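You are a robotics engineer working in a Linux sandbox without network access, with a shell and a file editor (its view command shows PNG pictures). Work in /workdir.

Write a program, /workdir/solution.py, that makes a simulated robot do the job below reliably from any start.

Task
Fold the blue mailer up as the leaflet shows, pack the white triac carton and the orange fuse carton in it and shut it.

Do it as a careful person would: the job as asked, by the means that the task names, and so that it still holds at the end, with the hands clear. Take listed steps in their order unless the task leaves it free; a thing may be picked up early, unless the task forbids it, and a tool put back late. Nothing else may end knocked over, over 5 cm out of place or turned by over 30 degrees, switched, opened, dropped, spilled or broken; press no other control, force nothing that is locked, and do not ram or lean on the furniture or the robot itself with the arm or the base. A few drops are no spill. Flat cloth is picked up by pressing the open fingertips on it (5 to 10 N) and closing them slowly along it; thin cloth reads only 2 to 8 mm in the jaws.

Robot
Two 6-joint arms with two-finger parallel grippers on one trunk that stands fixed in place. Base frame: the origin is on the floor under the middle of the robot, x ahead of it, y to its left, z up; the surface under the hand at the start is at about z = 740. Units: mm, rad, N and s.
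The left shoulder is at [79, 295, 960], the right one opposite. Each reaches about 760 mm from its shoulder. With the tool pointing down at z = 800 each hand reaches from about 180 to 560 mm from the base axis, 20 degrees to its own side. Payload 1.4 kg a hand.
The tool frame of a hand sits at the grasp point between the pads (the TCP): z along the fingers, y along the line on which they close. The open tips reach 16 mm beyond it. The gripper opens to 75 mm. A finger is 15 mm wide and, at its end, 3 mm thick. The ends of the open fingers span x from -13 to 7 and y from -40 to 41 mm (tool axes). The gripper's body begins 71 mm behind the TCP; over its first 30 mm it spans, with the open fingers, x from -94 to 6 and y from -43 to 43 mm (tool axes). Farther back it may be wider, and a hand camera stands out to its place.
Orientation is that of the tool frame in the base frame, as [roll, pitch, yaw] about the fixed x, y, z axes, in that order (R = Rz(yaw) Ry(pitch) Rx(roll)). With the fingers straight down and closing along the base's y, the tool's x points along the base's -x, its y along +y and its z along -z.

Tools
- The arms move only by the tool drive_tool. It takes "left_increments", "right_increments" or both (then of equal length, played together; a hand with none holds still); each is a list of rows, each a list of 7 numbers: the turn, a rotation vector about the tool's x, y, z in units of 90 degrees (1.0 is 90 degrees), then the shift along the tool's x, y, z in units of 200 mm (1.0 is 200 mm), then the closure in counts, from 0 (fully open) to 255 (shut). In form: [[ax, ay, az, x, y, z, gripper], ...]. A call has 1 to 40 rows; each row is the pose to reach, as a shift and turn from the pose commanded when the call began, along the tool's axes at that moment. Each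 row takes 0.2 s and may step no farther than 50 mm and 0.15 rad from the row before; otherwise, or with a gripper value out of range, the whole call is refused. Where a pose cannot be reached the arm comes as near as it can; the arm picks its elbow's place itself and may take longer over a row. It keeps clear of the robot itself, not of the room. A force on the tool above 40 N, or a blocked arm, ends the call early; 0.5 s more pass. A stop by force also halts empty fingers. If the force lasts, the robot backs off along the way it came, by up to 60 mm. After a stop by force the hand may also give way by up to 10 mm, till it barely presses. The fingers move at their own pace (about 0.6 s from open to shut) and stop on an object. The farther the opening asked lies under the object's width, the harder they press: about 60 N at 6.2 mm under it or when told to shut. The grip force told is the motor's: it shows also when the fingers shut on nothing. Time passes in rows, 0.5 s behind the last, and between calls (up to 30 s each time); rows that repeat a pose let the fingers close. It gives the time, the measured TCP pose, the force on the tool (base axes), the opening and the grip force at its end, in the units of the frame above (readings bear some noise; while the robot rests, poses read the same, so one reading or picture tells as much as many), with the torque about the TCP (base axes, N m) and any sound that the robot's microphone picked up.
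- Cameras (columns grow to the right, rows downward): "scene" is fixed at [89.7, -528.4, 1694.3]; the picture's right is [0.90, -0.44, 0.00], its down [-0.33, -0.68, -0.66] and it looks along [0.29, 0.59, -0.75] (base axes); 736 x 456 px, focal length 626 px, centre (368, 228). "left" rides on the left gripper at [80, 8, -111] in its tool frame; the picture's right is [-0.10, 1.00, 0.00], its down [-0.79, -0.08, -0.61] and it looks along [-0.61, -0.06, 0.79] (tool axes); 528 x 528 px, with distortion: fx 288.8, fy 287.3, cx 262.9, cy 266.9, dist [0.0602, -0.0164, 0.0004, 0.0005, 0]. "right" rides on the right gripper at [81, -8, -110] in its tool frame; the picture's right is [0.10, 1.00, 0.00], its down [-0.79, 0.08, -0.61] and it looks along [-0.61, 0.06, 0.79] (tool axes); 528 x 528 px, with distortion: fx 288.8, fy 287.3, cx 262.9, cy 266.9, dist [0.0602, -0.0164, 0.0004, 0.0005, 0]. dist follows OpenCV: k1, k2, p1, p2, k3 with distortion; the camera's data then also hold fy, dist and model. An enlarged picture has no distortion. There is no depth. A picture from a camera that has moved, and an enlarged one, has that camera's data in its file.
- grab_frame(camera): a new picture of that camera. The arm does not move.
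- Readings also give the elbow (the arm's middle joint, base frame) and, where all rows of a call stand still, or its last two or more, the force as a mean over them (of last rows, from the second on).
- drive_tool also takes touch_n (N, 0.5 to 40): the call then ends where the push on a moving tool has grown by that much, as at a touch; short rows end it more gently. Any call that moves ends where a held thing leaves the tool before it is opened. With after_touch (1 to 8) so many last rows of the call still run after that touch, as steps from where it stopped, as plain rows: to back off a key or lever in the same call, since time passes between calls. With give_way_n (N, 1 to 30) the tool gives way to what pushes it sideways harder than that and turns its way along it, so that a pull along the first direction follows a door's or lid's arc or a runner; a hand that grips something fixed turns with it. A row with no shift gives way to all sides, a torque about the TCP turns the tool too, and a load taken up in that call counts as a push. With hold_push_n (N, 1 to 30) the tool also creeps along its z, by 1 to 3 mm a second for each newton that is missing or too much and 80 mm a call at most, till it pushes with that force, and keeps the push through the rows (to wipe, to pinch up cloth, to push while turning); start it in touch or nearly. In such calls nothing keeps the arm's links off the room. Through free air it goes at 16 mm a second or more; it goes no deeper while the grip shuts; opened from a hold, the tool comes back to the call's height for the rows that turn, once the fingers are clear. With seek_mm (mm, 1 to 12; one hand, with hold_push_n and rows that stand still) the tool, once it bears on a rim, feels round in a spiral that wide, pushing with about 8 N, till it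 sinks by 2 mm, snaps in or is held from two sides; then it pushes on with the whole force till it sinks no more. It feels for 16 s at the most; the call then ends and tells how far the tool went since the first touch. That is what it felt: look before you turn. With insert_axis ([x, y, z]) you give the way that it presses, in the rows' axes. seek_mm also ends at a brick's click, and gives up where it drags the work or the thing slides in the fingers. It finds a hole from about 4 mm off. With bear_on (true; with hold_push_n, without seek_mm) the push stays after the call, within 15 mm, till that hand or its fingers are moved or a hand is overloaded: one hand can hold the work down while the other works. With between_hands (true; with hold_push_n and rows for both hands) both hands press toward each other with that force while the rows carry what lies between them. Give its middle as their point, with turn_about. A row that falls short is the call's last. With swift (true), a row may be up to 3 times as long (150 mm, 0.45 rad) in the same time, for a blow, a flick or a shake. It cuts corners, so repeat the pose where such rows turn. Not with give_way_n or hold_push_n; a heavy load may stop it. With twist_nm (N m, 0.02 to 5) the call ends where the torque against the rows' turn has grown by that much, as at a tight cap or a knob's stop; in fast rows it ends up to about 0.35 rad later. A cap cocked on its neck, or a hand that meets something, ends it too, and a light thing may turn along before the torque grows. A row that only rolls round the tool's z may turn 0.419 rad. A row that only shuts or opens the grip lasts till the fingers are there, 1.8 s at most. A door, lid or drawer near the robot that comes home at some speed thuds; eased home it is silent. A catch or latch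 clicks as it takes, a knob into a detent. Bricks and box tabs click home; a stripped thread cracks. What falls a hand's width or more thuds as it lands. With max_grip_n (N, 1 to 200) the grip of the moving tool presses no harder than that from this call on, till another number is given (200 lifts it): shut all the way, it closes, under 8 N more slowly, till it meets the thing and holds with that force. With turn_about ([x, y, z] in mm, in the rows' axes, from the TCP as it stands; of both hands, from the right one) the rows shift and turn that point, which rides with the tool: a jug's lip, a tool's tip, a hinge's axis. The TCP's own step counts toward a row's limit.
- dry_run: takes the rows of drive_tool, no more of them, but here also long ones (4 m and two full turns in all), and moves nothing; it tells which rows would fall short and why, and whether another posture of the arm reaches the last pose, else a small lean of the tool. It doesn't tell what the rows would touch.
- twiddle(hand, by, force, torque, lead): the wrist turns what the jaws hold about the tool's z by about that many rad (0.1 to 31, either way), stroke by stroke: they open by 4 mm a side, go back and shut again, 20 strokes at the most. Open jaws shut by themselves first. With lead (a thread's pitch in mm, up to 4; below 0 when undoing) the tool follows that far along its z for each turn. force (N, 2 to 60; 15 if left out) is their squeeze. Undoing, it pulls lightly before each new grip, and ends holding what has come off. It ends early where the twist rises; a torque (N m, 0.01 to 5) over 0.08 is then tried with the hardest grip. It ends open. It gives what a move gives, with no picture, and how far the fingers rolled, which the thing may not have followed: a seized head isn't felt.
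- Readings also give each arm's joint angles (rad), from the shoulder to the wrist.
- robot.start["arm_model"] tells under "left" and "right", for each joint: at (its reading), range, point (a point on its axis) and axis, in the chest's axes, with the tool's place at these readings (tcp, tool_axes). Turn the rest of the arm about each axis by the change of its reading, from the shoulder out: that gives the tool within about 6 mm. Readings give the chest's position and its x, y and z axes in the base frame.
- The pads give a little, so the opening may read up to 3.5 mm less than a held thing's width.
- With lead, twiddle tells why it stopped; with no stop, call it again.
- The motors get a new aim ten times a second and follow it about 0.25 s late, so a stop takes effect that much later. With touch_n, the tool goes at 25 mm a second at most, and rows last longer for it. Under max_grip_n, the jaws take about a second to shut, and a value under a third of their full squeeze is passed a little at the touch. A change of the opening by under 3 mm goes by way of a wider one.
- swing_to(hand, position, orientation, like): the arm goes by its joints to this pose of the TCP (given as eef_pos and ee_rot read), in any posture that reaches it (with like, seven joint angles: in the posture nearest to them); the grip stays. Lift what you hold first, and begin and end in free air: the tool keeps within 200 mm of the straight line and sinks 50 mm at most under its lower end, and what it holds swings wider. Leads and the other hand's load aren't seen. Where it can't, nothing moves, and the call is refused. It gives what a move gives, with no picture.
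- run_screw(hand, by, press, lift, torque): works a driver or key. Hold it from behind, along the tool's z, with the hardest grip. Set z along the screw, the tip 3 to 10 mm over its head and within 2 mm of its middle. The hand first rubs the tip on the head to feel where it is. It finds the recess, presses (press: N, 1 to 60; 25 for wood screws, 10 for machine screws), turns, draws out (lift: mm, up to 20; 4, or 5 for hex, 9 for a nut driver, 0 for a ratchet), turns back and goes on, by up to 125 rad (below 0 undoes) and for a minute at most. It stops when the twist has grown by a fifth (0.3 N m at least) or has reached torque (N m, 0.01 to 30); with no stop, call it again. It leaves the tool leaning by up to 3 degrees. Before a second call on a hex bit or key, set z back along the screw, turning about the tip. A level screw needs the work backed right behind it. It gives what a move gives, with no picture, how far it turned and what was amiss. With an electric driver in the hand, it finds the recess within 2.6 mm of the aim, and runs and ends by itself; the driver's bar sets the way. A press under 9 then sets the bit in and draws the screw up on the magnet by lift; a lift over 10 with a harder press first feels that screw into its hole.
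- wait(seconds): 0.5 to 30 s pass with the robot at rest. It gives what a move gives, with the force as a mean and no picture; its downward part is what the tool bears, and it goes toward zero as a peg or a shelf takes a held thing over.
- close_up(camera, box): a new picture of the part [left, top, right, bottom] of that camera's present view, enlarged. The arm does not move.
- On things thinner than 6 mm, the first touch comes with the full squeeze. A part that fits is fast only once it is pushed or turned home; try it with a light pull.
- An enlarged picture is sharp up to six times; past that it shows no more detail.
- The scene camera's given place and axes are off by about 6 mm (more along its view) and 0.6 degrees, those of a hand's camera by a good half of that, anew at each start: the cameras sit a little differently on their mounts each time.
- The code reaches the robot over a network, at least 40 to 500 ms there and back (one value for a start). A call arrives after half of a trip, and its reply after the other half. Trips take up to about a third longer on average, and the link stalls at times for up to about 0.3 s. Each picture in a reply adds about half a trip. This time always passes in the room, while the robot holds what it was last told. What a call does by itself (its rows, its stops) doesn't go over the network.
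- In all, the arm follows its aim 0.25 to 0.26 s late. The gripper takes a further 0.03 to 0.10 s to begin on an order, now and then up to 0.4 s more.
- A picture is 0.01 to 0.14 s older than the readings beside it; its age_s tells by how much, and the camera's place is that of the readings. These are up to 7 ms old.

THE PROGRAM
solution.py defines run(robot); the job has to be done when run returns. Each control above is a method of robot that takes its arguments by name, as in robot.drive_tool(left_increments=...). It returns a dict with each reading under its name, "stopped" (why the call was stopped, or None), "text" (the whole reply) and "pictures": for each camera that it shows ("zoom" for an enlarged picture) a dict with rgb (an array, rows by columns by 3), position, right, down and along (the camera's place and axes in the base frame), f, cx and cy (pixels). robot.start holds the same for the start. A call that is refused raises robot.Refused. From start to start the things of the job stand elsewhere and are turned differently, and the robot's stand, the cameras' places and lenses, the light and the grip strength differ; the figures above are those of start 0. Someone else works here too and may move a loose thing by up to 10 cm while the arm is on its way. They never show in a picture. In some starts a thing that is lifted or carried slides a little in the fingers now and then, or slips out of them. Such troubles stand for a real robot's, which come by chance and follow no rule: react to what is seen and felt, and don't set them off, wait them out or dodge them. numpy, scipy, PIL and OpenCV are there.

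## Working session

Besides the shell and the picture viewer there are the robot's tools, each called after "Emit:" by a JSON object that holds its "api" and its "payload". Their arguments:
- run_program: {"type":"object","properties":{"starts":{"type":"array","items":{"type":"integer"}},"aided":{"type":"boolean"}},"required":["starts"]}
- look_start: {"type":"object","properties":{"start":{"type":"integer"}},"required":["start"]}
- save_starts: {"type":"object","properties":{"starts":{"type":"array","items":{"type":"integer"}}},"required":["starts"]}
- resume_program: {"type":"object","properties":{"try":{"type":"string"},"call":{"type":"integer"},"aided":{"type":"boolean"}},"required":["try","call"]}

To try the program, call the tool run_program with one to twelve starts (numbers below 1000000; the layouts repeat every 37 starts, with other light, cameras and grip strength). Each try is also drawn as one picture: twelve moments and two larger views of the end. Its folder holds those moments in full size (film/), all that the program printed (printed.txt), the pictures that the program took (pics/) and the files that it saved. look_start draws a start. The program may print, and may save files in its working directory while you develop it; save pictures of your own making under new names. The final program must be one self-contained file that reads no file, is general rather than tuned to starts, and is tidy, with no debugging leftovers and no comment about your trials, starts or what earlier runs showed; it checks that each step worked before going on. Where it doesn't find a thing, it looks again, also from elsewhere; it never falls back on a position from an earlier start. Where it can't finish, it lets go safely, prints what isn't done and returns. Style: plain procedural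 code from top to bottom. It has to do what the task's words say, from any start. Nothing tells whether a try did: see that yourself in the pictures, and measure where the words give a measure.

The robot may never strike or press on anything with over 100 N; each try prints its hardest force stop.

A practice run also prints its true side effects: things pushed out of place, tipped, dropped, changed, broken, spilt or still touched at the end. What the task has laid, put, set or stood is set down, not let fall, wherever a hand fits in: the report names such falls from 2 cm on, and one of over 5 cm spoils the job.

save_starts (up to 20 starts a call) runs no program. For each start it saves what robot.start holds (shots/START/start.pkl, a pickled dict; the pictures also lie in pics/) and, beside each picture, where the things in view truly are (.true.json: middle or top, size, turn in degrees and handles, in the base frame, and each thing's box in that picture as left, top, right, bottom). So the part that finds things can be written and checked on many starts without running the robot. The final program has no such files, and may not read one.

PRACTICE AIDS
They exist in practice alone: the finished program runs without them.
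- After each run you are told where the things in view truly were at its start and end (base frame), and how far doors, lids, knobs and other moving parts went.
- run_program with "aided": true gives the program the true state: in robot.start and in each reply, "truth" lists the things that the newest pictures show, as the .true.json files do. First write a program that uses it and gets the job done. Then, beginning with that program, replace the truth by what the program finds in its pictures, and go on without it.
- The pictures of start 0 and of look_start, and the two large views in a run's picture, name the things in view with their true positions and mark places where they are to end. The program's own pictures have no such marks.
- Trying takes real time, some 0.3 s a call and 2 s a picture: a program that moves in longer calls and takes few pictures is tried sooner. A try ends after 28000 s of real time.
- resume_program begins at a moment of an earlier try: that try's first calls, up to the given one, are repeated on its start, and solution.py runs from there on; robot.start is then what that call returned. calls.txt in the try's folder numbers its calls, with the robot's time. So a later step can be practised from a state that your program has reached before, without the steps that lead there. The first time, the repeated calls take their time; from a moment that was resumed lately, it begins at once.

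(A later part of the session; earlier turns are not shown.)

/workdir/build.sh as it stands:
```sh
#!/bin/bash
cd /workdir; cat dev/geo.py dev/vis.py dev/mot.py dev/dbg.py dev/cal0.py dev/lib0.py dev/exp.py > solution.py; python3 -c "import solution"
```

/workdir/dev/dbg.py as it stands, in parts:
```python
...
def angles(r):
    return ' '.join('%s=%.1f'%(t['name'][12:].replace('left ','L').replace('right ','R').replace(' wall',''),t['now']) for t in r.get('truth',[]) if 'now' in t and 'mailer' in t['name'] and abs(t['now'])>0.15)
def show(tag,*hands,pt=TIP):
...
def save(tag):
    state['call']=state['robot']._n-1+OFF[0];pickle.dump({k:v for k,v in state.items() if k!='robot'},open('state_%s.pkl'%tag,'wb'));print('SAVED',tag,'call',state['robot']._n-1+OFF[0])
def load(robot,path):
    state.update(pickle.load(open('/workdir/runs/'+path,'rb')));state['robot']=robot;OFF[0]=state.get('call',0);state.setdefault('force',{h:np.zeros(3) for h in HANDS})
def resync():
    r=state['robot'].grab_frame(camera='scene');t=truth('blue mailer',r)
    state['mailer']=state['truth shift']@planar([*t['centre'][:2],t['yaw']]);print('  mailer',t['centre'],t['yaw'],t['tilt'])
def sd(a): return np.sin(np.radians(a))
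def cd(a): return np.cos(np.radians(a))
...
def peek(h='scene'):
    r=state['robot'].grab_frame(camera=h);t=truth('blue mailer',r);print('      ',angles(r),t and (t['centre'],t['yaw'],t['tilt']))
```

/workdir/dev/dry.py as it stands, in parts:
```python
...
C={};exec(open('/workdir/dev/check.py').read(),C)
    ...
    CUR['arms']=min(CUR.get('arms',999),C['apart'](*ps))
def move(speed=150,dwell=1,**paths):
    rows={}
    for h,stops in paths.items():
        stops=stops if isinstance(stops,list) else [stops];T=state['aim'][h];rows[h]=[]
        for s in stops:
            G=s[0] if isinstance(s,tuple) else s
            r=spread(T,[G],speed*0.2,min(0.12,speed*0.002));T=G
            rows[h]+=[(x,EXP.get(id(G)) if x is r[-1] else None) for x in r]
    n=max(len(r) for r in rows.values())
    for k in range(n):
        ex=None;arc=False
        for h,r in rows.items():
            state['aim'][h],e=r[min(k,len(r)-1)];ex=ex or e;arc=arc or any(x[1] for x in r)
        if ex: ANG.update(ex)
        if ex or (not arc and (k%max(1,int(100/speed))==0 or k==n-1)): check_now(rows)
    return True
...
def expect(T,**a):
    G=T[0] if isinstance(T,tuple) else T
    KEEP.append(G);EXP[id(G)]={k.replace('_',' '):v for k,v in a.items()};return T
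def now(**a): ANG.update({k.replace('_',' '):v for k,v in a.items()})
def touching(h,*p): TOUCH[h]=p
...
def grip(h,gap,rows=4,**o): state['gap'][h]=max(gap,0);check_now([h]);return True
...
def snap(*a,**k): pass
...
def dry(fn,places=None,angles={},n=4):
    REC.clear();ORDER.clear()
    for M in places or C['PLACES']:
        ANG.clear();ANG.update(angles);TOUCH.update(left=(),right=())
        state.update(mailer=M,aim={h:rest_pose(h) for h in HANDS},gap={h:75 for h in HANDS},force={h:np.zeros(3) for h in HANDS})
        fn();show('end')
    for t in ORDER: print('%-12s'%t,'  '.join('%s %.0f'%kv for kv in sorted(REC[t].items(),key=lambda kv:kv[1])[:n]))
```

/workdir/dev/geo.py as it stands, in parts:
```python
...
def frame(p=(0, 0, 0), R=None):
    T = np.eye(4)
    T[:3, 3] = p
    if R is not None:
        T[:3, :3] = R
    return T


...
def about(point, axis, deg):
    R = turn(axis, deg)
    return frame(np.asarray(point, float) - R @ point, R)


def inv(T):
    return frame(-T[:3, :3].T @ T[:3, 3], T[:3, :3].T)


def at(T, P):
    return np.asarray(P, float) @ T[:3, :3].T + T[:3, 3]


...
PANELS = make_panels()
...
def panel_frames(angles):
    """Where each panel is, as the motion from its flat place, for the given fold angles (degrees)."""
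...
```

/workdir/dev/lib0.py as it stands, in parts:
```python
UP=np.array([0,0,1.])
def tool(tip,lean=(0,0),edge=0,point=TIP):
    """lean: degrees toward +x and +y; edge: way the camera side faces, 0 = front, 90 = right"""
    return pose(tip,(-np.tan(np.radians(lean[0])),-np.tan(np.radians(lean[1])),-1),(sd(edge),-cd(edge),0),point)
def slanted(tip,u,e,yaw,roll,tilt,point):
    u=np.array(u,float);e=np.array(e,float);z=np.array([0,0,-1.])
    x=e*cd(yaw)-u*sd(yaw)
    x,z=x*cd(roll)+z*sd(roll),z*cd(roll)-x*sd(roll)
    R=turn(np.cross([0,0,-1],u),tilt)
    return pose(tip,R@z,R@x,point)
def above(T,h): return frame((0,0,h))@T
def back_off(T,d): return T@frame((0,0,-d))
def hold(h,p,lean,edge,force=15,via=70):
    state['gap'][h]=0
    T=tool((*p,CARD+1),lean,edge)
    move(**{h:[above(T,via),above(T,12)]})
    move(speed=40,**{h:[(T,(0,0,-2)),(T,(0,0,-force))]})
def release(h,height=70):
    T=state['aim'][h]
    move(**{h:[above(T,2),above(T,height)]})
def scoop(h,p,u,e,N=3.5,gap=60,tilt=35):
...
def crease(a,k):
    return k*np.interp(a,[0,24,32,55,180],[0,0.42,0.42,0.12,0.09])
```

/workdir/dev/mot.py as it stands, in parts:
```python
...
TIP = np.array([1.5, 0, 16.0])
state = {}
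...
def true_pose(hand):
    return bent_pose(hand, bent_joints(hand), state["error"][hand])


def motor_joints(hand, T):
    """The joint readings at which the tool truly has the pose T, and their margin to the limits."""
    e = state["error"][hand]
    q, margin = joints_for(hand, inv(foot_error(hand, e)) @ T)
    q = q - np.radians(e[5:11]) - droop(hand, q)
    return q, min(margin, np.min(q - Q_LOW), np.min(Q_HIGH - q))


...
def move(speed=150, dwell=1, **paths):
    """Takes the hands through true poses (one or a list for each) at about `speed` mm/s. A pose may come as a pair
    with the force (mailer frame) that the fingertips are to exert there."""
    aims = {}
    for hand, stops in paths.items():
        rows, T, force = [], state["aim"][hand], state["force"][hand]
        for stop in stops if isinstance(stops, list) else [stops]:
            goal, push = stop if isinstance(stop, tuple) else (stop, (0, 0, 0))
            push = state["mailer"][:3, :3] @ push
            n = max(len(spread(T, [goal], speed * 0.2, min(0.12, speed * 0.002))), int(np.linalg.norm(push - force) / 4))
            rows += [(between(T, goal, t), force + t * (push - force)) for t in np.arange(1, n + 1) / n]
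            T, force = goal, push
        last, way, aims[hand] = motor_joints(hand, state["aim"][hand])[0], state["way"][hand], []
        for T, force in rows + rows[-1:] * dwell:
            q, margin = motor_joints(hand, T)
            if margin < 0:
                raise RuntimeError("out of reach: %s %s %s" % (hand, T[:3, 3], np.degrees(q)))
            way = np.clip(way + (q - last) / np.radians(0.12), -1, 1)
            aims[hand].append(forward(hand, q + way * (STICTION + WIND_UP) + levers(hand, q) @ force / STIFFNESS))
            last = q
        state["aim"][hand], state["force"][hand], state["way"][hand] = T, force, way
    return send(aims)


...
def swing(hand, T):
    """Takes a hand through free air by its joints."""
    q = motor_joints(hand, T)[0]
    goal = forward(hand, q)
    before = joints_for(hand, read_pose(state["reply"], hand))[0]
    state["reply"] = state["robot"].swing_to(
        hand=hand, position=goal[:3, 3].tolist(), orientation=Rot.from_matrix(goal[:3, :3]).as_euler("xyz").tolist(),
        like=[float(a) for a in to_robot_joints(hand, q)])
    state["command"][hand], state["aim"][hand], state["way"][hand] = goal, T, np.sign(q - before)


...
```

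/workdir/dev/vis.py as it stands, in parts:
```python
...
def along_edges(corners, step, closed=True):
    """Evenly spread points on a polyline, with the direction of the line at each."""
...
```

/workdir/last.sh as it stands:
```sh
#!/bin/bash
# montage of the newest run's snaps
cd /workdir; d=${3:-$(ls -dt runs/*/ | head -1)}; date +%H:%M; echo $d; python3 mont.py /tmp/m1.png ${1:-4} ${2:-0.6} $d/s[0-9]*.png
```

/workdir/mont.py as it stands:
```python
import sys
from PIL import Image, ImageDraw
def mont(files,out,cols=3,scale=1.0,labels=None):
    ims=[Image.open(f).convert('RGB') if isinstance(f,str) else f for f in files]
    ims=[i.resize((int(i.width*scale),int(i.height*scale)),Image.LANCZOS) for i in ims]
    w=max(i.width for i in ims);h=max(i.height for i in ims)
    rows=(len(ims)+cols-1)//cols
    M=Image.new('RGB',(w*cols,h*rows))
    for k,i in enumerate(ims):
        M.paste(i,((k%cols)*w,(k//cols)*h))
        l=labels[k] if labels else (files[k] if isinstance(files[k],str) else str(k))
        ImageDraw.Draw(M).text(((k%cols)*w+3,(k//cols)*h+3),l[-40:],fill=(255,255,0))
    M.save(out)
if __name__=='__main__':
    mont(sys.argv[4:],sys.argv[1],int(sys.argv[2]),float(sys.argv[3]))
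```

```bash
cd /workdir; python3 - <<'E'
s=open('dev/mot.py').read()
s=s.replace("""            q, margin = motor_joints(hand, T)
            if margin < 0:
                raise RuntimeError("out of reach: %s %s %s" % (hand, T[:3, 3], np.degrees(q)))
""","""            q = motor_joints(hand, T)[0]
""")
s=s.replace("""            push = state["mailer"][:3, :3] @ push
""","""            goal, push = within_reach(hand, goal), state["mailer"][:3, :3] @ push
""")
s=s.replace("def move(speed","""def within_reach(hand, T):
    \"\"\"The pose, leaned about the fingertips by as little as it takes for the arm to reach it.\"\"\"
    for _ in range(12):
        if motor_joints(hand, T)[1] > 0.03:
            return T
        T = max((about(at(T, TIP), axis, 2) @ T for axis in np.vstack([np.eye(3), -np.eye(3)])),
                key=lambda leaned: motor_joints(hand, leaned)[1])
    raise RuntimeError("out of reach: %s %s" % (hand, T[:3, 3]))


def move(speed""")
open('dev/mot.py','w').write(s)
E
cat > dev/exp.py <<'E'
def local(hand): return inv(state['mailer'])@true_pose(hand)
def front():
    hold('left',(-45,90),(-30,0),-75,25);show('hold','left')
    u,e,X=(0,1,0),(1,0,0),62
    touching('right','front')
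    P=scoop('right',(X,-117.6),u,e)
    def frame_of(floor,front): return about((0,56.5,1.45),(1,0,0),-floor)@panel_frames({'front':front})['front']
    def lift(a):
        tilt=np.interp(a,[35,55],[35,28]);d=np.interp(a,[42,56],[17,28])
        tip=at(frame_of(a,4),(X,-117.6,0))+d*np.array([0,sd(tilt),-cd(tilt)])
        return expect((slanted(tip,u,e,0,np.interp(a,[36,56],[27,45]),tilt,P),np.array([0,sd(a),cd(a)])*crease(a,1.22)/0.174+(0,0.5,0)),tilt=a,back=a,front=4)
    move(speed=70,right=[lift(a) for a in (12,18,24,30)]);show('30','right',pt=P);peek()
    move(speed=70,right=[lift(a) for a in (36,42,48,56)]);show('56','right',pt=P)
    def B(floor,front,push=None):
        T=slanted(at(frame_of(floor,front),(X,-89.6,1.45)),u,e,0,45,90-floor-front,TIP)
        return expect((T,-UP*(crease(front,1.22)/0.113/cd(floor)+0.5 if push is None else push)),tilt=floor,back=max(floor,23),front=front)
    state['gap']['right']=0
    move(speed=40,dwell=4,right=B(64,6,0));show('pinch','right')
    move(speed=70,right=[B(70-a,a) for a in (14,22,30,38,46)]);show('f46','right')
    release('left',40);move(left=tool((-135,-10,90),(-30,0),0))
    move(speed=70,right=[B(70-a,a) for a in (54,62,70)]);show('f70','right');resync()
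    hold('left',(-135,-15),(-30,0),0,25,via=40);show('hold2','left')
    move(speed=70,right=[B(0,a,0.5) for a in (85,100,115,130,145)]);show('f145','right');peek()
    a=145
    if 'robot' in state:
      for k in range(3):
        y=local('right')[:3,1];got=np.degrees(np.arctan2(abs(y[1]),-abs(y[2])));print('got',got)
        a+=146-got
        move(speed=40,dwell=10,right=B(0,a,0.5));peek()
      state['robot'].wait(seconds=4)
    move(speed=70,right=[B(0,a,0.5) for a in (130,115,100,87)])
    grip('right',40);now(front=87);T=back_off(state['aim']['right'],50);move(right=[T,above(T,40)]);resync();peek();save('front');show('off','right')
def back():
    state['gap']['right']=0
    touching('right','right wing','lid','back')
    def S(a,x,r,off,lean,force=0):
        tip=at(panel_frames({'back':a})['back'],(x,56.5+r,-off))
        return expect((tool(tip,lean,0),force*np.array([0,-sd(a),cd(a)])),back=a)
    move(right=[tool((170,120,90),(40,-10),0),S(23,150,95,28,(55,-15))]);show('pre','right')
    move(speed=80,right=[S(23,112,95,28,(55,-15))]);show('under','right');peek()
    move(speed=60,right=[S(a,105,100,o,(55,l),1.5) for a,o,l in ((35,22,-15),(47,18,-8),(60,13,0),(75,9,5),(90,6,10))]);show('b90','right');snap('b90',(0,0,60),170)
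    move(speed=60,right=[S(a,105,100,3,l,1.5) for a,l in ((105,(50,10)),(120,(45,10)),(132,(40,5)))]);show('b132','right');peek()
    move(speed=60,right=[S(132,70,80,3,(33,0),1.5),S(132,60,50,2,(25,0),2)]);show('in','right');peek()
    a=146;f=3
    for k in range(4):
        move(speed=40,dwell=8,right=(S(a,60,50,0,(25,0))[0],(0,0,-f)));show('press','right');peek()
        if 'robot' not in state: break
        p=at(local('right'),[(7,-1.8,16),(7,1.8,16),(-4,-1.8,16),(-4,1.8,16)])[:,1:]-(56.5,1.45)
        got=np.max(np.degrees(np.arctan2(p[:,1],p[:,0])+np.arcsin(1.45/np.linalg.norm(p,axis=1))));print('got',got)
        f+=np.clip((146-got)*0.25,-1,2.5)
    snap('flat',(0,0,30),170)
    move(speed=80,right=[S(a,x,r,3,l) for a,x,r,l in ((132,60,50,(25,0)),(115,70,60,(38,8)),(100,85,70,(48,10)),(85,95,80,(55,10)),(72,105,90,(55,10)))])
    now(back=87);touching('right')
    move(right=[S(72,175,90,3,(55,10))[0].copy(),tool((190,-40,130),(30,-10),45)]);show('off','right');resync();snap('up',(0,0,60),170);save('back')
def run(robot):
    load(robot,'022_start15/state_cal.pkl')
    front();back()
E
./build.sh; cat > /tmp/d.py <<'E'
exec(open('/workdir/dev/dry.py').read())
_show=show
def show(tag,*a,**k): _show(sys._getframe(1).f_code.co_name[:3]+' '+tag)
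def f(): front();back()
dry(f)
E
python3 /tmp/d.py
```

```text
fro hold     l:finger-table 22  r:q3 42  l:q3 45  l:cam-table 54
sco edge     r:finger-table 21  r:finger-guard 22  l:finger-table 22  r:finger-front 27
sco up       l:finger-table 22  arms 23  r:finger-table 27  r:finger-front 33
sco tilt     r:rails-guard 2  r:finger-guard 18  r:wrist-guard 19  l:finger-table 22
sco on       r:rails-guard 8  r:wrist-guard 21  l:finger-table 22  r:finger-guard 24
fro 30       r:finger-Rfrontear 7  r:finger-front 9  r:rails-guard 18  l:finger-table 22
fro 56       r:finger-Rfrontear 0  r:finger-front 7  l:finger-table 22  r:finger-floor 25
fro pinch    r:finger-Rfrontear 0  r:finger-front 6  l:cam-Linner 17  l:finger-table 22
fro f46      r:finger-Rfrontear 0  r:finger-front 6  l:finger-table 22  l:cam-Linner 26
fro f70      r:finger-Rfrontear 0  r:finger-front 6  l:finger-table 24  r:finger-floor 28
fro hold2    r:finger-Rfrontear 0  r:finger-front 6  l:finger-table 22  r:rails-Rfrontear 29
fro f145     r:joint -3  l:finger-Lfrontear 0  r:finger-Rfrontear 0  r:finger-front 6
fro off      r:finger-Rfrontear 0  r:finger-front 6  l:finger-Lfrontear 7  l:finger-table 22
bac pre      r:rails-table 18  r:finger-table 19  l:finger-table 22  l:finger-Lfrontear 35
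bac under    r:finger-Rwing 12  r:rails-table 18  r:finger-table 19  l:finger-table 22
bac b90      r:finger-Rwing 6  l:rails-Lwing 10  l:finger-Lbackear 20  l:finger-table 22
bac b132     l:rails-Lwing 4  l:finger-Lbackear 9  r:finger-Rwing 10  l:finger-Lwing 17
bac in       l:rails-Lwing 5  l:finger-Lbackear 9  l:finger-Lwing 17  r:finger-Rwing 19
bac press    l:finger-Lbackear 7  l:finger-Lwing 19  r:finger-Rbackear 20  r:finger-lid 22
bac off      l:rails-Lwing 5  r:finger-Rwing 6  l:finger-Lbackear 9  r:rails-Rwing 10
dry end      
```

```bash
cd /workdir; sed -i "s/hold('left',(-135,-15),(-30,0),0,25,via=40)/hold('left',(-151,-5),(-38,0),0,25,via=40)/; s/tool((-135,-10,90),(-30,0),0)/tool((-150,-5,90),(-35,0),0)/; s/\[27,45\]/[27,48]/; s/u,e,0,45,90/u,e,0,48,90/" dev/exp.py; ./build.sh; python3 /tmp/d.py | tail -12
```

```text
fro f70      r:finger-Rfrontear 0  r:finger-front 6  l:finger-table 24  r:rails-Rfrontear 26
fro hold2    r:finger-Rfrontear 0  r:finger-front 6  l:finger-table 19  r:rails-Rfrontear 26
fro f145     r:finger-Rfrontear 0  r:finger-front 6  r:cam-table 10  r:joint 10
fro off      r:finger-Rfrontear 0  r:finger-front 6  l:finger-table 19  r:cam-table 21
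bac pre      r:rails-table 18  r:finger-table 19  l:finger-table 19  l:rails-table 37
bac under    r:finger-Rwing 12  r:rails-table 18  r:finger-table 19  l:finger-table 19
bac b90      r:finger-Rwing 6  l:finger-table 19  r:rails-Rwing 28  l:finger-Lbackear 33
bac b132     r:finger-Rwing 10  l:finger-table 19  l:finger-Lbackear 24  l:rails-Lwing 32
bac in       r:finger-Rwing 19  l:finger-table 19  r:finger-lid 20  r:finger-Rbackear 20
bac press    l:finger-table 19  l:finger-Lbackear 20  r:finger-Rbackear 20  r:finger-lid 22
bac off      r:finger-Rwing 6  r:rails-Rwing 10  r:finger-Rbackear 11  r:finger-lid 18
dry end      
```

Emit:
{"api": "resume_program", "payload": {"try": "022_start15", "call": 42, "aided": true}}

```text
start 15: the program ran to its end; ended at 160 s after 54 calls; force stops 0; side effects: order box left side is still touched; picture: runs/028_start15/film.png
truly, at the start (base frame, mm): blue mailer middle [395.0, 89.0, 741.0], turned -86.0 degrees; white triac carton middle [431.0, -225.0, 749.0], turned -122.0 degrees; blue mailer inside top [399.0, 89.0, 743.0], turned -86.0 degrees; orange fuse carton middle [676.0, -140.0, 749.0], turned 146.0 degrees; blue mailer front wall middle [309.0, 82.0, 741.0], turned to -0.0 degrees (shut 90.0, open 0.0); scrap tray middle [385.0, -505.0, 751.0], turned -90.0 degrees; blue mailer left front ear middle [302.0, 197.0, 741.0], turned to -0.0 degrees (shut 90.0, open 0.0); blue mailer right front ear middle [318.0, -32.0, 741.0], turned to -0.0 degrees (shut 90.0, open 0.0); blue mailer left outer wall middle [387.0, 212.0, 741.0], turned to -0.0 degrees (shut 90.0, open 0.0); blue mailer right outer wall middle [404.0, -35.0, 741.0], turned to -0.0 degrees (shut 90.0, open 0.0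); blue mailer left wall top middle [384.0, 246.0, 741.0], turned to 0.0 degrees (shut 90.0, open 0.0); blue mailer back wall middle [482.0, 95.0, 741.0], turned to -0.0 degrees (shut 90.0, open 0.0); cartridge fuse middle [419.0, -680.0, 751.0], turned -90.0 degrees; blue mailer right wall top middle [407.0, -69.0, 741.0], turned to 0.0 degrees (shut 90.0, open 0.0); blue mailer left back ear middle [473.0, 209.0, 741.0], turned to 0.0 degrees (shut 90.0, open 0.0); fuse rest middle [440.0, -680.0, 745.0], turned -90.0 degrees
truly, at the end (base frame, mm): blue mailer middle [396.0, 87.0, 742.0], turned -85.0 degrees; white triac carton middle [431.0, -225.0, 749.0], turned -122.0 degrees; blue mailer inside top [400.0, 87.0, 743.0], turned -85.0 degrees; orange fuse carton middle [676.0, -140.0, 749.0], turned 146.0 degrees; blue mailer left wall top middle [384.0, 244.0, 741.0], turned to 2.5 degrees (shut 90.0, open 0.0); blue mailer left inner wall middle [381.0, 277.0, 743.0], turned to 0.1 degrees (shut 90.0, open 0.0); blue mailer left outer wall middle [386.0, 211.0, 741.0], turned to -0.2 degrees (shut 90.0, open 0.0); blue mailer left front ear middle [325.0, 196.0, 770.0], turned to -8.6 degrees (shut 90.0, open 0.0); blue mailer left back ear middle [470.0, 208.0, 752.0], turned to 1.2 degrees (shut 90.0, open 0.0); blue mailer right front ear middle [344.0, -32.0, 770.0], turned to -6.7 degrees (shut 90.0, open 0.0); blue mailer right inner wall middle [411.0, -104.0, 742.0], turned to -0.1 degrees (shut 90.0, open 0.0); blue mailer right wall top middle [409.0, -70.0, 742.0], turned to 0.0 degrees (shut 90.0, open 0.0); blue mailer right outer wall middle [406.0, -37.0, 742.0], turned to 0.3 degrees (shut 90.0, open 0.0); blue mailer front wall middle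 [338.0, 82.0, 772.0], turned to 86.5 degrees (shut 90.0, open 0.0); blue mailer left lid wing middle [553.0, 204.0, 783.0], turned to 0.4 degrees (shut 90.0, open 0.0); blue mailer back wall middle [481.0, 94.0, 752.0], turned to 20.8 degrees (shut 90.0, open 0.0)
truly, parts that move: blue mailer front wall turns from 90 (shut) to 0 (open) degrees: -0 at the start, -0.1 to 145.4 on the way, 86.5 at the end; blue mailer left front ear turns from 90 (shut) to 0 (open) degrees: -0 at the start, -20.5 to -0 on the way, -8.6 at the end; blue mailer right front ear turns from 90 (shut) to 0 (open) degrees: -0 at the start, -19.1 to -0 on the way, -6.7 at the end; blue mailer left outer wall turns from 90 (shut) to 0 (open) degrees: -0 at the start, -0.7 to 3.1 on the way, -0.2 at the end; blue mailer right outer wall turns from 90 (shut) to 0 (open) degrees: -0 at the start, -0 to 2.6 on the way, 0.3 at the end; blue mailer left wall top turns from 90 (shut) to 0 (open) degrees: 0 at the start, 0 to 2.6 on the way, 2.5 at the end; blue mailer back wall turns from 90 (shut) to 0 (open) degrees: -0 at the start, -0 to 55.8 on the way, 20.8 at the end; blue mailer right wall top turns from 90 (shut) to 0 (open) degrees: 0 at the start, 0 to 0 on the way, 0 at the end
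0.3 Lback ear=1.2 front=86.5 back=20.8
       Lwall top=2.6 Louter=-0.2 Rfront ear=-6.7 Lfront ear=-8.6 Router=0.3 Lback ear=1.2 front=86.5 back=20.8 ([396.0, 87.0, 742.0], -85.0, 0)
in #82  r tip [63.7 12.3 34. ] off [  3.7 -13.3  -6.9] F [ 0.1 -0.  -0.1] gap 0.0 Lwall top=2.6 Louter=-0.2 Router=0.3 Lfront ear=-8.6 Rfront ear=-6.7 Lback ear=1.2 front=86.5 back=20.8
       Lwall top=2.6 Louter=-0.2 Router=0.3 Lfront ear=-8.6 Rfront ear=-6.7 Lback ear=1.2 front=86.5 back=20.8 ([396.0, 87.0, 742.0], -85.0, 0)
press #84  r tip [68.5  9.3 15.6] off [  8.5  -6.6 -15. ] F [ 0.4 -0.1  0.5] gap 0.0 Lwall top=2.6 Louter=-0.2 Router=0.3 Lfront ear=-8.6 Rfront ear=-6.7 Lback ear=1.2 front=86.5 back=20.8
       Lwall top=2.6 Louter=-0.2 Router=0.3 Lfront ear=-8.6 Rfront ear=-6.7 Lback ear=1.2 front=86.5 back=20.8 ([396.0, 87.0, 742.0], -85.0, 0)
got 167.08102856077903
press #86  r tip [67.4 10.4 17.1] off [  7.4  -5.5 -13.6] F [ 0.5 -0.2  1.5] gap 0.0 Lwall top=2.6 Louter=-0.2 Router=0.3 Lfront ear=-8.6 Rfront ear=-6.7 Lback ear=1.2 front=86.5 back=20.8
       Lwall top=2.6 Louter=-0.2 Router=0.3 Lfront ear=-8.6 Rfront ear=-6.7 Lback ear=1.2 front=86.5 back=20.8 ([396.0, 87.0, 742.0], -85.0, 0)
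got 165.36795734903114
press #88  r tip [66.4 10.5 19. ] off [  6.4  -5.4 -11.6] F [ 0.5 -0.1  2.1] gap 0.0 Lwall top=2.6 Louter=-0.2 Router=0.3 Lfront ear=-8.6 Rfront ear=-6.7 Lback ear=1.2 front=86.5 back=20.8
       Lwall top=2.6 Louter=-0.2 Router=0.3 Lfront ear=-8.6 Rfront ear=-6.7 Lback ear=1.2 front=86.5 back=20.8 ([396.0, 87.0, 742.0], -85.0, 0)
got 163.3371086740575
press #90  r tip [64.5 12.2 22.6] off [ 4.5 -3.7 -8. ] F [ 0.5 -0.2  2.5] gap 0.0 Lwall top=2.6 Louter=-0.2 Router=0.3 Lfront ear=-8.6 Rfront ear=-6.7 Lback ear=1.2 front=86.5 back=20.8
       Lwall top=2.6 Louter=-0.2 Router=0.3 Lfront ear=-8.6 Rfront ear=-6.7 Lback ear=1.2 front=86.5 back=20.8 ([396.0, 87.0, 742.0], -85.0, 0)
got 159.1551936079611
  snap flat Lwall top=2.6 Louter=-0.2 Router=0.3 Lfront ear=-8.6 Rfront ear=-6.7 Lback ear=1.2 front=86.5 back=20.8 ([396.0, 87.0, 742.0], -85.0, 0)
off #94  r tip [190.7 -42.  128.5] off [ 0.7 -2.  -1.5] F [ 0.3 -0.1  1. ] gap 0.0 Lwall top=2.5 Louter=-0.2 Lfront ear=-8.6 Lback ear=1.2 Rfront ear=-6.7 Router=0.3 front=86.5 Llid wing=0.4 back=20.8
  mailer [396.0, 87.0, 742.0] -85.0 0
  snap up Lwall top=2.5 Louter=-0.2 Lfront ear=-8.6 Lback ear=1.2 Rfront ear=-6.7 Router=0.3 front=86.5 Llid wing=0.4 back=20.8 ([396.0, 87.0, 742.0], -85.0, 0)
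SAVED back call 96
```

```bash
cd /workdir; ./last.sh 3 0.65; head -c 2500 $(ls -dt runs/*/ | head -1)printed.txt
```

```text
18:40
runs/028_start15/
hold #44  l tip [-49.   82.6   1.3] off [-4.  -7.4 -2.6] F [  0.2   0.1 -24.4] gap 0.0 
edge #46  r tip [  65.5 -114.9   -2.2] off [ 3.5  1.7 -2.2] F [-0.3  2.5 -0.5] gap 60.2 
up #47  r tip [  65.6 -114.3    7.8] off [ 3.6  2.3 -3.2] F [-0.3  2.4  2. ] gap 60.2 back=2.9 front=0.5 Llid wing=0.2 Louter=0.4
tilt #48  r tip [  64.5 -111.3   14.7] off [2.5 4.3 1.7] F [0.5 1.6 1.3] gap 60.2 back=5.2 Lback ear=0.2 front=1.5 Llid wing=0.3 Louter=0.8 Router=0.3
on #49  r tip [  64.4 -112.2   10.5] off [ 2.4 -8.6 -5.5] F [-0.6  3.3 -1.4] gap 60.2 back=4.0 Lback ear=0.2 front=1.5 Llid wing=0.3 Louter=0.8 Router=0.3
30 #50  r tip [ 63.1 -87.6  76.9] off [ 1.1 -4.5 -0.1] F [-0.5  3.7  2. ] gap 60.2 back=26.4 Lback ear=0.2 front=6.0 Llid wing=0.5 lid=0.2 Louter=3.0 Router=1.7
       back=26.4 Lback ear=0.2 front=6.0 Llid wing=0.5 lid=0.2 Louter=3.0 Router=1.7 ([402.0, 88.0, 767.0], -86.0, 27)
56 #52  r tip [ 58.6 -31.8 121.8] off [-3.4 -6.4 -0.8] F [1.3 1.4 1.6] gap 60.2 back=52.1 Lback ear=-0.4 front=5.6 Louter=3.0 Llid wing=0.5 lid=0.3 Router=1.8
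pinch #53  r tip [ 63.1 -13.8 126.6] off [ 1.1 -9.5 -7.5] F [0.4 0.9 0.9] gap 2.2 back=55.8 Lback ear=-0.7 front=15.9 Louter=2.8 Llid wing=0.5 lid=0.4 Router=1.7
f46 #54  r tip [ 62.8 -58.6  75.4] off [ 0.8 -0.5 -3.2] F [ 3.4 -2.5  0.8] gap 2.2 back=23.1 Lback ear=0.2 front=45.5 Llid wing=0.5 lid=0.4 Router=2.6 Louter=3.1
f70 #57  r tip [ 62.8 -67.7  32. ] off [ 0.8  0.1 -0.5] F [ 1.2 -1.   0.2] gap 2.2 front=68.7 Router=0.9 Louter=0.8 Lback ear=0.2 Rback ear=0.2 back=22.6
  mailer [396.0, 87.0, 742.0] -86.0 0
hold2 #60  l tip [-154.5   -7.3    1.2] off [-3.5 -2.3 -2.7] F [  0.6  -0.1 -24.7] gap 0.0 Lwall top=1.6 Louter=-0.7 front=68.8 Router=0.9 Lback ear=0.2 Rback ear=0.2 back=22.6
f145 #61  r tip [ 60.8 -29.5  22.1] off [-1.2 -0.1  1.7] F [0.8 1.2 2.5] gap 2.5 Lwall top=2.1 Louter=-0.2 Rfront ear=-6.2 Lfront ear=-7.0 front=140.7 Lback ear=0.2 Rback ear=0.2 back=22.6
       Lwall top=2.1 Louter=-0.2 Rfront ear=-6.6 Lfront ear=-7.3 front=140.7 Lback ear=0.2 Rback ear=0.2 back=22.6 ([396.0, 87.0, 742.0], -85.0, 0)
got 141.6917871401233
       Lwall top=2.1 Louter=-0.3 Rfront ear=-18.2 Lfront ear=-18.0 front=144.6 Lback ear=0.2 Rback ear=0.2 back=22.6 ([396.0, 87.0, 742.0], -86.0, 0)
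got 145.43789801019446
       Lwall top=2.1 Louter=-0.2 Rfront ear=-18.4 Lfront ear=-18.7 front=144.8 Lback ear=0.2 Rback ear=0.2 back=22.6 ([396.0, 87.0, 742.0], -86.0, 0)
got 145.57921918203127
       Lwall top=2.1 Louter=-0.2 Rfront ear=-18.9 
```

```bash
cd /workdir; sed -n 18,32p runs/028_start15/printed.txt | cut -c1-130
```

```text
got 145.43789801019446
       Lwall top=2.1 Louter=-0.2 Rfront ear=-18.4 Lfront ear=-18.7 front=144.8 Lback ear=0.2 Rback ear=0.2 back=22.6 ([396.0, 87.0
got 145.57921918203127
       Lwall top=2.1 Louter=-0.2 Rfront ear=-18.9 Lfront ear=-20.0 front=145.2 Lback ear=0.2 Rback ear=0.2 back=22.6 ([396.0, 87.0
  mailer [396.0, 87.0, 742.0] -85.0 0
       Lwall top=2.1 Louter=-0.2 Lfront ear=-8.6 Rfront ear=-6.7 Lback ear=0.2 front=86.6 Llid wing=0.5 Rback ear=0.2 ([396.0, 87.
SAVED front call 74
off #74  r tip [ 99.3 -62.  108.4] off [ 1.3 -0.2  0.5] F [-0.6  0.1 -0.3] gap 40.3 Lwall top=2.1 Louter=-0.2 Lfront ear=-8.6 Rfro
pre #75  r tip [152.3 160.   14.7] off [2.3 4.5 3.2] F [-1.   0.5 -0.1] gap 0.0 Lwall top=2.1 Louter=-0.2 Rlid wing=0.2 Lfront ear
under #76  r tip [111.5 152.9  10.4] off [-0.5 -2.5 -1.1] F [-0.2  0.7  0.4] gap 0.0 Lwall top=2.1 Rlid wing=0.2 Rback ear=0.2 Lfr
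       Lwall top=2.1 Rlid wing=0.2 Rback ear=0.2 Lfront ear=-8.6 Lback ear=0.2 lid=0.3 back=22.0 ([396.0, 87.0, 742.0], -85.0, 0)
b90 #78  r tip [103.2  55.1  97.5] off [-1.8 -8.8 -4. ] F [0.4 0.3 0.6] gap 0.0 Lwall top=2.6 Louter=-0.2 Lfront ear=-8.6 Lback ea
  snap b90 Lwall top=2.6 Louter=-0.2 Lfront ear=-8.6 Lback ear=1.2 Router=0.3 Rlid wing=0.8 Rfront ear=-6.7 back=20.8 ([396.0, 87.
b132 #80  r tip [106.9 -16.8  72.7] off [ 1.9 -9.7 -6. ] F [ 0.5 -0.1  0.2] gap 0.0 Lwall top=2.6 Louter=-0.2 Rfront ear=-6.7 Lfro
       Lwall top=2.6 Louter=-0.2 Rfront ear=-6.7 Lfront ear=-8.6 Router=0.3 Lback ear=1.2 front=86.5 back=20.8 ([396.0, 87.0, 742.
```

View /tmp/m1.png

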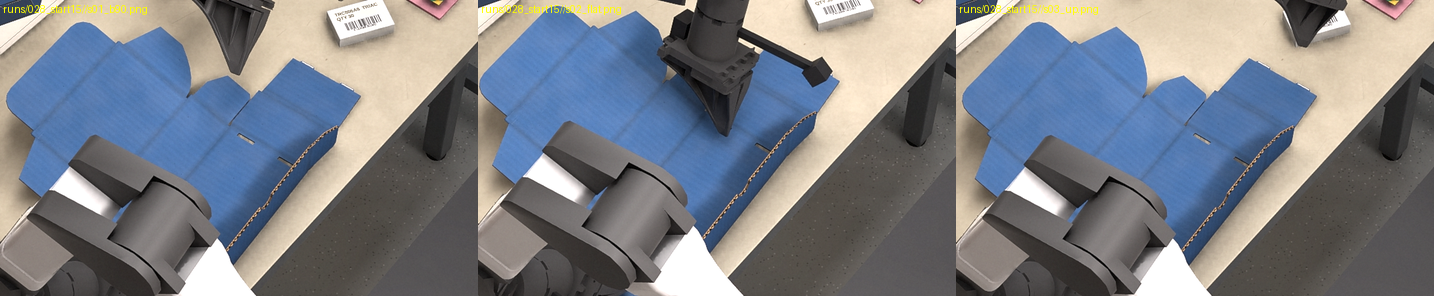

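```bash
cd /workdir; cat >> dev/lib0.py <<'E'
def finger_points():
    lines = ([(7, 0, 16), (7, 0, -63)], [(7, 1.8, 16), (7, 7, -13), (7, 23.3, -52), (7, 23.3, -63)],
             [(-4, 0, 16), (-43, 2, -25), (-72, 2, -45)], [(-4, 1.8, 16), (-12, 7, -13), (-30, 23, -52)])
    return np.vstack([np.vstack([along_edges(line, 2.5, False)[0], line]) for line in lines])
FINGER = finger_points()
def fingers(gap):
    one = FINGER + (0, gap / 2, 0)
    return np.vstack([one, one * (1, -1, 1)])
def sunk(T, F, panels, gap=0):
    """How far the fingers reach through the underside of the panels that lie in the plane of frame F."""
    P = at(inv(state["mailer"] @ F) @ T, fingers(gap))
    inside = np.zeros(len(P), bool)
    for name in panels:
        outline = np.array(PANELS[name][3], np.float32)
        inside |= [cv2.pointPolygonTest(outline, (x, y), False) >= 0 for x, y in P[:, :2].tolist()]
    state['contact']=fingers(gap)[inside][P[inside, 2].argmax()]
    return P[inside, 2].max()
def against(panels, angles, spot, lean, edge, force=0, clear=0, gap=0, point=TIP):
    """The pose in which the fingers, with their tips at a spot of the flat blank, bear on the panels' underside."""
    F = panel_frames(angles)[panels[0]]
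    T = tool(at(F, (*spot, 0)), lean, edge, point)
    T = frame(-(state["mailer"] @ F)[:3, 2] * (sunk(T, F, panels, gap) + clear)) @ T
    return expect((T, force * F[:3, 2]),**angles)
def pushed_to(hand, panels, angles, guess, gap=0):
    """The fold angle at which the first of the panels bears on the fingers."""
    T, a = true_pose(hand), guess
    for _ in range(4):
        here, on = (sunk(T, panel_frames({**angles, panels[0]: b})[panels[0]], panels, gap) for b in (a, a + 1))
        a += np.clip(here / (here - on), -15, 15)
    return a
E
python3 - <<'E'
s=open('/workdir/dev/exp.py').read()
s=s.replace("hold('left',(-45,90),(-30,0),-75,25)","hold('left',(-45,95),(-30,14),-85,25)")
s=s.replace("np.interp(a,[35,55],[35,28])","np.interp(a,[35,50,70],[35,30,14])")
s=s.replace("(36,42,48,56)]","(36,42,48,56,64,72)]").replace("right=B(64,6,0));","right=B(82,4,0));")
s=s.replace("dwell=4,right=B(82","dwell=20,right=B(82").replace("[B(70-a,a) for a in (14,22,30,38,46)]","[B(86-a,a) for a in (14,22,30,38,46)]").replace("[B(70-a,a) for a in (54,62,70)]","[B(86-a,a) for a in (56,66,76,86)]").replace("(85,100,115,130,145)","(100,115,130,149)").replace("a=145\n","a=149\n").replace("max(floor,23)","max(floor,44)")
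i=s.index("def back():")
s=s[:i]+'''def back():
    state['gap']['right']=0
    touching('right','right wing','lid','back','right back ear')
    panels=['back','lid','right wing','right back ear']
    def S(a,x,r,lean,force=0,clear=0): return against(panels,{'back':a},(x,56.5+r),lean,0,force,clear)
    T=S(44,80,88,(58,0),0,7)[0]
    move(right=[tool((175,130,80),(45,-10),0),frame(state['mailer'][:3,0]*70)@T]);show('pre','right')
    move(speed=80,right=T);show('under','right');peek()
    move(speed=60,right=[S(a,78,88,l,1.5) for a,l in ((50,(58,0)),(60,(56,5)),(70,(53,10)),(80,(50,15)),(90,(48,15)))]);show('b90','right');snap('b90',(0,0,60),170)
    move(speed=60,right=[S(a,x,r,l,2) for a,x,r,l in ((105,72,80,(45,12)),(118,68,68,(38,8)),(130,62,55,(30,4)),(140,60,50,(25,0)))]);show('b140','right');peek()
    a=150
    for k in range(3):
        move(speed=40,dwell=12,right=(S(a,60,50,(25,0))[0],(0,-1,-4.5)));show('press','right');peek()
        if 'robot' not in state: break
        got=pushed_to('right',panels,{},146);print('got',got)
        a+=(146-got)*1.5
    snap('flat',(0,0,30),170)
    move(speed=80,right=[S(a,x,r,l) for a,x,r,l in ((130,62,55,(30,4)),(115,68,65,(38,10)),(100,72,70,(45,15)),(87,78,75,(50,15)))]+[S(87,78,75,(50,15),0,15)])
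    touching('right')
    move(right=[frame(state['mailer'][:3,0]*90)@state['aim']['right'],tool((190,20,110),(30,-10),45)]);show('off','right');resync();snap('up',(0,0,60),170);save('back')
def run(robot):
    load(robot,'022_start15/state_cal.pkl')
    front();back()
'''
open('/workdir/dev/exp.py','w').write(s)
s=open('/workdir/dev/dbg.py').read()
s=s.replace("abs(t['now'])>0.15","abs(t['now'])>3.2")
open('/workdir/dev/dbg.py','w').write(s)
E
./build.sh; python3 /tmp/d.py
```

```text
fro hold     l:q3 20  l:finger-table 21  l:joint 21  r:q3 42
sco edge     arms 8  l:finger-table 21  r:finger-table 21  r:finger-guard 22
sco up       arms 8  l:finger-table 21  r:finger-table 27  l:joint 31
sco tilt     r:rails-guard 2  r:finger-guard 18  r:wrist-guard 19  l:finger-table 21
sco on       r:rails-guard 8  r:wrist-guard 21  l:finger-table 21  r:finger-guard 24
fro 30       r:finger-Rfrontear 7  r:finger-front 9  r:rails-guard 18  l:finger-table 21
fro 56       r:finger-Rfrontear 0  r:finger-front 7  l:finger-table 21  r:rails-Rfrontear 23
fro pinch    r:finger-Rfrontear 0  r:finger-front 6  l:finger-table 21  l:rails-floor 23
fro f46      r:finger-Rfrontear 0  l:finger-back 0  r:finger-front 6  l:finger-lid 18
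fro f70      l:finger-back 0  r:finger-Rfrontear 0  r:finger-front 6  l:finger-lid 19
fro hold2    r:finger-Rfrontear 0  r:finger-front 6  l:finger-table 19  r:rails-Rfrontear 26
fro f145     r:wrist-Rwing -22  r:joint -4  r:finger-Rfrontear 0  r:rails-lid 0
fro off      r:finger-Rfrontear 0  r:finger-front 6  l:finger-table 19  r:cam-table 21
bac pre      r:joint 5  l:finger-table 19  r:rails-table 25  r:finger-table 29
bac under    r:joint -5  r:rails-Rwing 0  r:finger-Rwing 12  l:finger-table 19
bac b90      r:rails-Rwing 0  r:joint 6  r:finger-Rwing 6  l:finger-table 19
bac b140     r:finger-Rwing 14  r:finger-lid 18  l:finger-table 19  l:finger-Lbackear 22
bac press    l:finger-Lbackear 18  l:finger-table 19  r:finger-lid 27  r:finger-Rwing 27
bac off      r:joint 10  r:finger-Rwing 10  r:rails-Rwing 10  r:finger-lid 17
dry end      
```

```bash
cd /workdir; cat > /tmp/e.py <<'E'
exec(open('/workdir/dev/dry.py').read())
def B(front,roll,X):
    return slanted(at(panel_frames({'front':front})['front'],(X,-89.6,1.45)),(0,1,0),(1,0,0),0,roll,90-front,TIP)
state['mailer']=np.eye(4)
for back in (23,30,36,44):
  for roll,X in ((48,62),(50,70)):
    C['report']('%d %d %d'%(back,roll,X),[('right',B(147,roll,X),3,('front','right front ear'))],{'back':back,'front':147},4)
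panels=['back','lid','right wing','right back ear']
for back in (23,30,36):
  for x,r,lean,edge in ((100,105,(58,-5),0),(100,105,(55,-5),20),(100,105,(50,-5),40),(95,95,(55,0),25),(100,110,(55,-15),25)):
    T=against(panels,{'back':back},(x,56.5+r),lean,edge,0,4)[0]
    print(at(T,TIP),state['contact'],end=' ')
    C['report']('%d %s'%(back,(x,r,lean,edge)),[('right',T,0,panels)],{'back':back,'front':87},4)
E
python3 /tmp/e.py
```

```text
23 48 62       r:joint 3  r:finger-front 6  r:finger-Rfrontear 6  r:rails-table 7
23 50 70       r:cam-table 5  r:finger-Rfrontear 6  r:rails-table 6  r:finger-front 11
30 48 62       r:wrist-Rwing 2  r:joint 3  r:finger-front 6  r:finger-Rfrontear 6
30 50 70       r:cam-table 5  r:finger-Rfrontear 6  r:rails-table 6  r:wrist-Rwing 10
36 48 62       r:wrist-Rwing -8  r:joint 3  r:finger-front 6  r:finger-Rfrontear 6
36 50 70       r:wrist-Rwing 3  r:cam-table 5  r:finger-Rfrontear 6  r:rails-table 6
44 48 62       r:wrist-Rwing -19  r:rails-lid 2  r:joint 3  r:rails-Rwing 4
44 50 70       r:wrist-Rwing -6  r:rails-Rwing 2  r:rails-lid 5  r:cam-table 5
[100. 170.   2.] [  7.  15. -32.] 23 (100, 105, (58, -5), 0) r:joint -2  r:rails-table 4  r:finger-table 8  r:finger-Rwing 9
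[100. 172.  -3.] [  7.  17. -37.] 23 (100, 105, (55, -5), 20) r:joint -6  r:finger-table 4  r:rails-table 4  r:finger-Rwing 9
[100. 179. -19.] [-30.  23. -52.] 23 (100, 105, (50, -5), 40) r:joint -15  r:finger-table -10  r:rails-table -1  r:cam-table 7
[ 95. 165. -12.] [-30.  23. -52.] 23 (95, 95, (55, 0), 25) r:joint -14  r:finger-table -5  r:rails-table -4  r:finger-Rwing 10
[100. 178.  -2.] [  7.  17. -37.] 23 (100, 110, (55, -15), 25) r:finger-table 4  r:rails-table 5  r:finger-Rwing 8  r:joint 16
[100. 169.  17.] [  7.  15. -32.] 30 (100, 105, (58, -5), 0) r:joint 1  r:finger-Rwing 9  r:rails-table 19  r:rails-Rwing 23
[100. 172.  12.] [  7.  17. -37.] 30 (100, 105, (55, -5), 20) r:joint -4  r:finger-Rwing 9  r:finger-table 19  r:rails-table 19
[100. 176.   5.] [-28.  21. -47.] 30 (100, 105, (50, -5), 40) r:joint -10  r:finger-Rwing 9  r:finger-table 14  r:rails-Rwing 16
[ 95. 165.   3.] [  7.  20. -44.] 30 (95, 95, (55, 0), 25) r:joint -13  r:finger-Rwing 9  r:finger-table 10  r:rails-table 10
[100. 177.  13.] [  7.  17. -37.] 30 (100, 110, (55, -15), 25) r:finger-Rwing 8  r:joint 18  r:finger-table 19  r:rails-table 20
[100. 166.  30.] [  7.  15. -32.] 36 (100, 105, (58, -5), 0) r:joint 5  r:finger-Rwing 9  r:rails-Rwing 23  r:rails-table 32
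[100. 169.  25.] [  7.  17. -37.] 36 (100, 105, (55, -5), 20) r:joint -1  r:finger-Rwing 9  r:rails-Rwing 20  r:finger-table 32
[100. 172.  21.] [  7.  18. -39.] 36 (100, 105, (50, -5), 40) r:joint -6  r:finger-Rwing 8  r:rails-Rwing 17  r:finger-table 30
[ 95. 163.  16.] [  7.  20. -44.] 36 (95, 95, (55, 0), 25) r:joint -10  r:finger-Rwing 9  r:rails-Rwing 11  r:finger-table 23
[100. 175.  26.] [  7.  17. -37.] 36 (100, 110, (55, -15), 25) r:finger-Rwing 8  r:rails-Rwing 20  r:joint 21  r:finger-table 32
```

```bash
cd /workdir; cat > dev/exp.py <<'E'
def local(hand): return inv(state['mailer'])@true_pose(hand)
def shifted(T,v): return frame(state['mailer'][:3,:3]@v)@T
def break_walls():
    hold('left',(-45,95),(-30,14),-85,25);show('hold','left')
    u,e,X=(0,1,0),(1,0,0),62
    touching('right','front','right front ear')
    P=scoop('right',(X,-117.6),u,e)
    def frame_of(floor,front): return about((0,56.5,1.45),(1,0,0),-floor)@panel_frames({'front':front})['front']
    def lift(a):
        tilt=np.interp(a,[35,50,70],[35,30,14]);d=np.interp(a,[42,60],[17,28])
        tip=at(frame_of(a,4),(X,-117.6,0))+d*np.array([0,sd(tilt),-cd(tilt)])
        return expect((slanted(tip,u,e,0,30,tilt,P),np.array([0,sd(a),cd(a)])*crease(a,1.22)/0.174+(0,0.5,0)),tilt=a,back=a,front=4)
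    move(speed=70,right=[lift(a) for a in (12,18,24,30,36,42,48,56,64,72)]);show('72','right',pt=P)
    def B(floor,front,push=None):
        T=slanted(at(frame_of(floor,front),(X,-89.6,1.45)),u,e,0,30,90-floor-front,TIP)
        return expect((T,-UP*(crease(front,1.22)/0.113/max(cd(floor),0.6)+0.5 if push is None else push)),tilt=floor,back=max(floor,44),front=front)
    state['gap']['right']=0
    move(speed=40,dwell=20,right=B(82,4,0));show('pinch','right')
    move(speed=70,right=[B(86-a,a) for a in (12,20,28,36)]);show('f36','right')
    release('left',10);move(left=[tool((-60,110,90),(-30,5),-60),tool((-150,20,110),(-35,0),0)])
    move(speed=70,right=[B(86-a,a) for a in (46,56,66,76,86)]+[B(0,100)]);show('f100','right');resync()
    hold('left',(-151,-5),(-38,0),0,25,via=40);show('hold2','left')
    move(speed=70,right=[B(0,a,0) for a in (85,70)])
    grip('right',40);now(front=58);T=back_off(state['aim']['right'],50);move(right=[T,above(T,30)]);resync();peek();save('broken');show('off','right')
def press_over(h,panels,spot,lean,edge,goal=146):
    a=goal+4
    for k in range(3):
        move(speed=40,dwell=14,**{h:(against(panels,{panels[0]:a},spot,lean,edge)[0],(0,0,-4.5))});show('press',h)
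        if 'robot' not in state: break
        got=pushed_to(h,panels,{},goal);print('got',got)
        a+=(goal-got)*1.5
def back():
    state['gap']['right']=0
    panels=['back','lid','right wing','right back ear'];touching('right',*panels)
    def S(a,x,r,lean,force=0,clear=0): return against(panels,{'back':a},(x,56.5+r),lean,15,force,clear)
    T=S(44,95,100,(55,-12),0,7)[0]
    move(right=[tool((175,130,80),(45,-10),15),shifted(T,(55,0,0))]);show('pre','right')
    move(speed=80,right=T);show('under','right');peek()
    move(speed=60,right=[S(a,x,100,l,1.2) for a,x,l in ((50,95,(55,-10)),(60,93,(55,-2)),(70,90,(53,8)),(80,85,(50,15)),(90,80,(48,15)))]);show('b90','right');snap('b90',(0,0,60),170)
    move(speed=60,right=[S(a,x,r,l,1.8) for a,x,r,l in ((105,72,95,(45,12)),(118,68,85,(38,8)),(130,62,68,(30,4)),(138,55,50,(25,0)))]);show('b140','right');peek()
    press_over('right',panels,(55,106.5),(25,0),15)
    snap('flat',(0,0,30),170)
    move(speed=80,right=[S(a,x,r,l) for a,x,r,l in ((130,60,55,(30,4)),(115,68,65,(38,10)),(100,72,70,(45,15)),(87,78,75,(50,15)))]+[S(87,78,75,(50,15),0,15)])
    move(right=[shifted(state['aim']['right'],(90,0,0)),tool((190,0,110),(30,-10),45)]);show('off','right');resync();peek();touching('right')
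def front():
    panels=['front'];touching('right',*panels)
    def S(a,tilt,force=0,clear=0): return against(panels,{'front':a},(15,-103),(27,-tilt),90,force,clear)
    move(right=[tool((80,-110,90),(27,-25),90),S(58,30,0,8)]);show('pre','right')
    move(speed=70,right=[S(a,t,2.2) for a,t in ((70,33),(85,35),(100,35),(115,33),(128,30),(138,25))]);show('f138','right');peek()
    press_over('right',panels,(15,-103),(27,-22),90)
    move(speed=80,right=[S(a,t) for a,t in ((130,28),(115,33),(100,35),(87,35))]+[S(87,35,0,12)])
    move(right=tool((80,-90,110),(27,-25),80));show('off','right');resync();snap('up',(0,0,60),170);save('walls')
def run(robot):
    load(robot,'022_start15/state_cal.pkl')
    break_walls();back();front()
E
./build.sh; sed -i 's/def f(): .*/def f(): break_walls();back();front()/' /tmp/d.py; python3 /tmp/d.py
```

```text
bre hold     l:q3 20  l:finger-table 21  l:joint 21  r:q3 42
sco edge     arms 8  l:finger-table 21  r:finger-table 21  r:finger-guard 22
sco up       arms 8  l:finger-table 21  r:finger-table 27  l:joint 31
sco tilt     r:rails-guard 2  r:finger-guard 18  r:wrist-guard 19  l:finger-table 21
sco on       r:rails-guard 8  r:wrist-guard 21  l:finger-table 21  r:finger-guard 24
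bre 72       r:finger-front 6  r:finger-Rfrontear 7  r:rails-guard 18  l:finger-table 21
bre pinch    r:finger-front 6  r:finger-Rfrontear 12  l:finger-table 21  l:rails-floor 23
bre f36      r:finger-front 6  r:finger-Rfrontear 12  l:finger-table 21  r:finger-floor 30
bre f100     r:finger-front 6  r:finger-Rfrontear 12  l:finger-table 23  l:joint 26
bre hold2    r:finger-front 6  r:finger-Rfrontear 12  l:finger-table 19  l:rails-table 37
bre off      r:finger-front 6  r:finger-Rfrontear 12  l:finger-table 19  l:rails-table 37
bac pre      l:finger-table 19  r:joint 29  l:rails-table 37  r:rails-table 37
bac under    r:rails-Rwing 7  r:finger-Rwing 10  r:joint 18  l:finger-table 19
bac b90      r:finger-Rwing 6  r:joint 7  r:rails-Rwing 11  l:finger-table 19
bac b140     r:finger-Rwing 15  r:finger-lid 18  l:finger-table 19  l:finger-Lbackear 22
pre press    l:finger-Lfrontear 16  l:finger-Lbackear 18  l:finger-table 19  r:finger-lid 28
bac off      r:rails-Rwing 5  r:joint 8  r:finger-Rwing 9  r:finger-lid 17
fro pre      r:rails-guard 11  r:finger-front 17  l:finger-table 19  l:finger-Lbackear 34
fro f138     r:finger-front 17  l:finger-table 19  l:finger-Lfrontear 22  r:rails-guard 25
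fro off      l:finger-table 19  r:finger-front 20  r:rails-guard 23  l:finger-Lfrontear 26
dry end      
```

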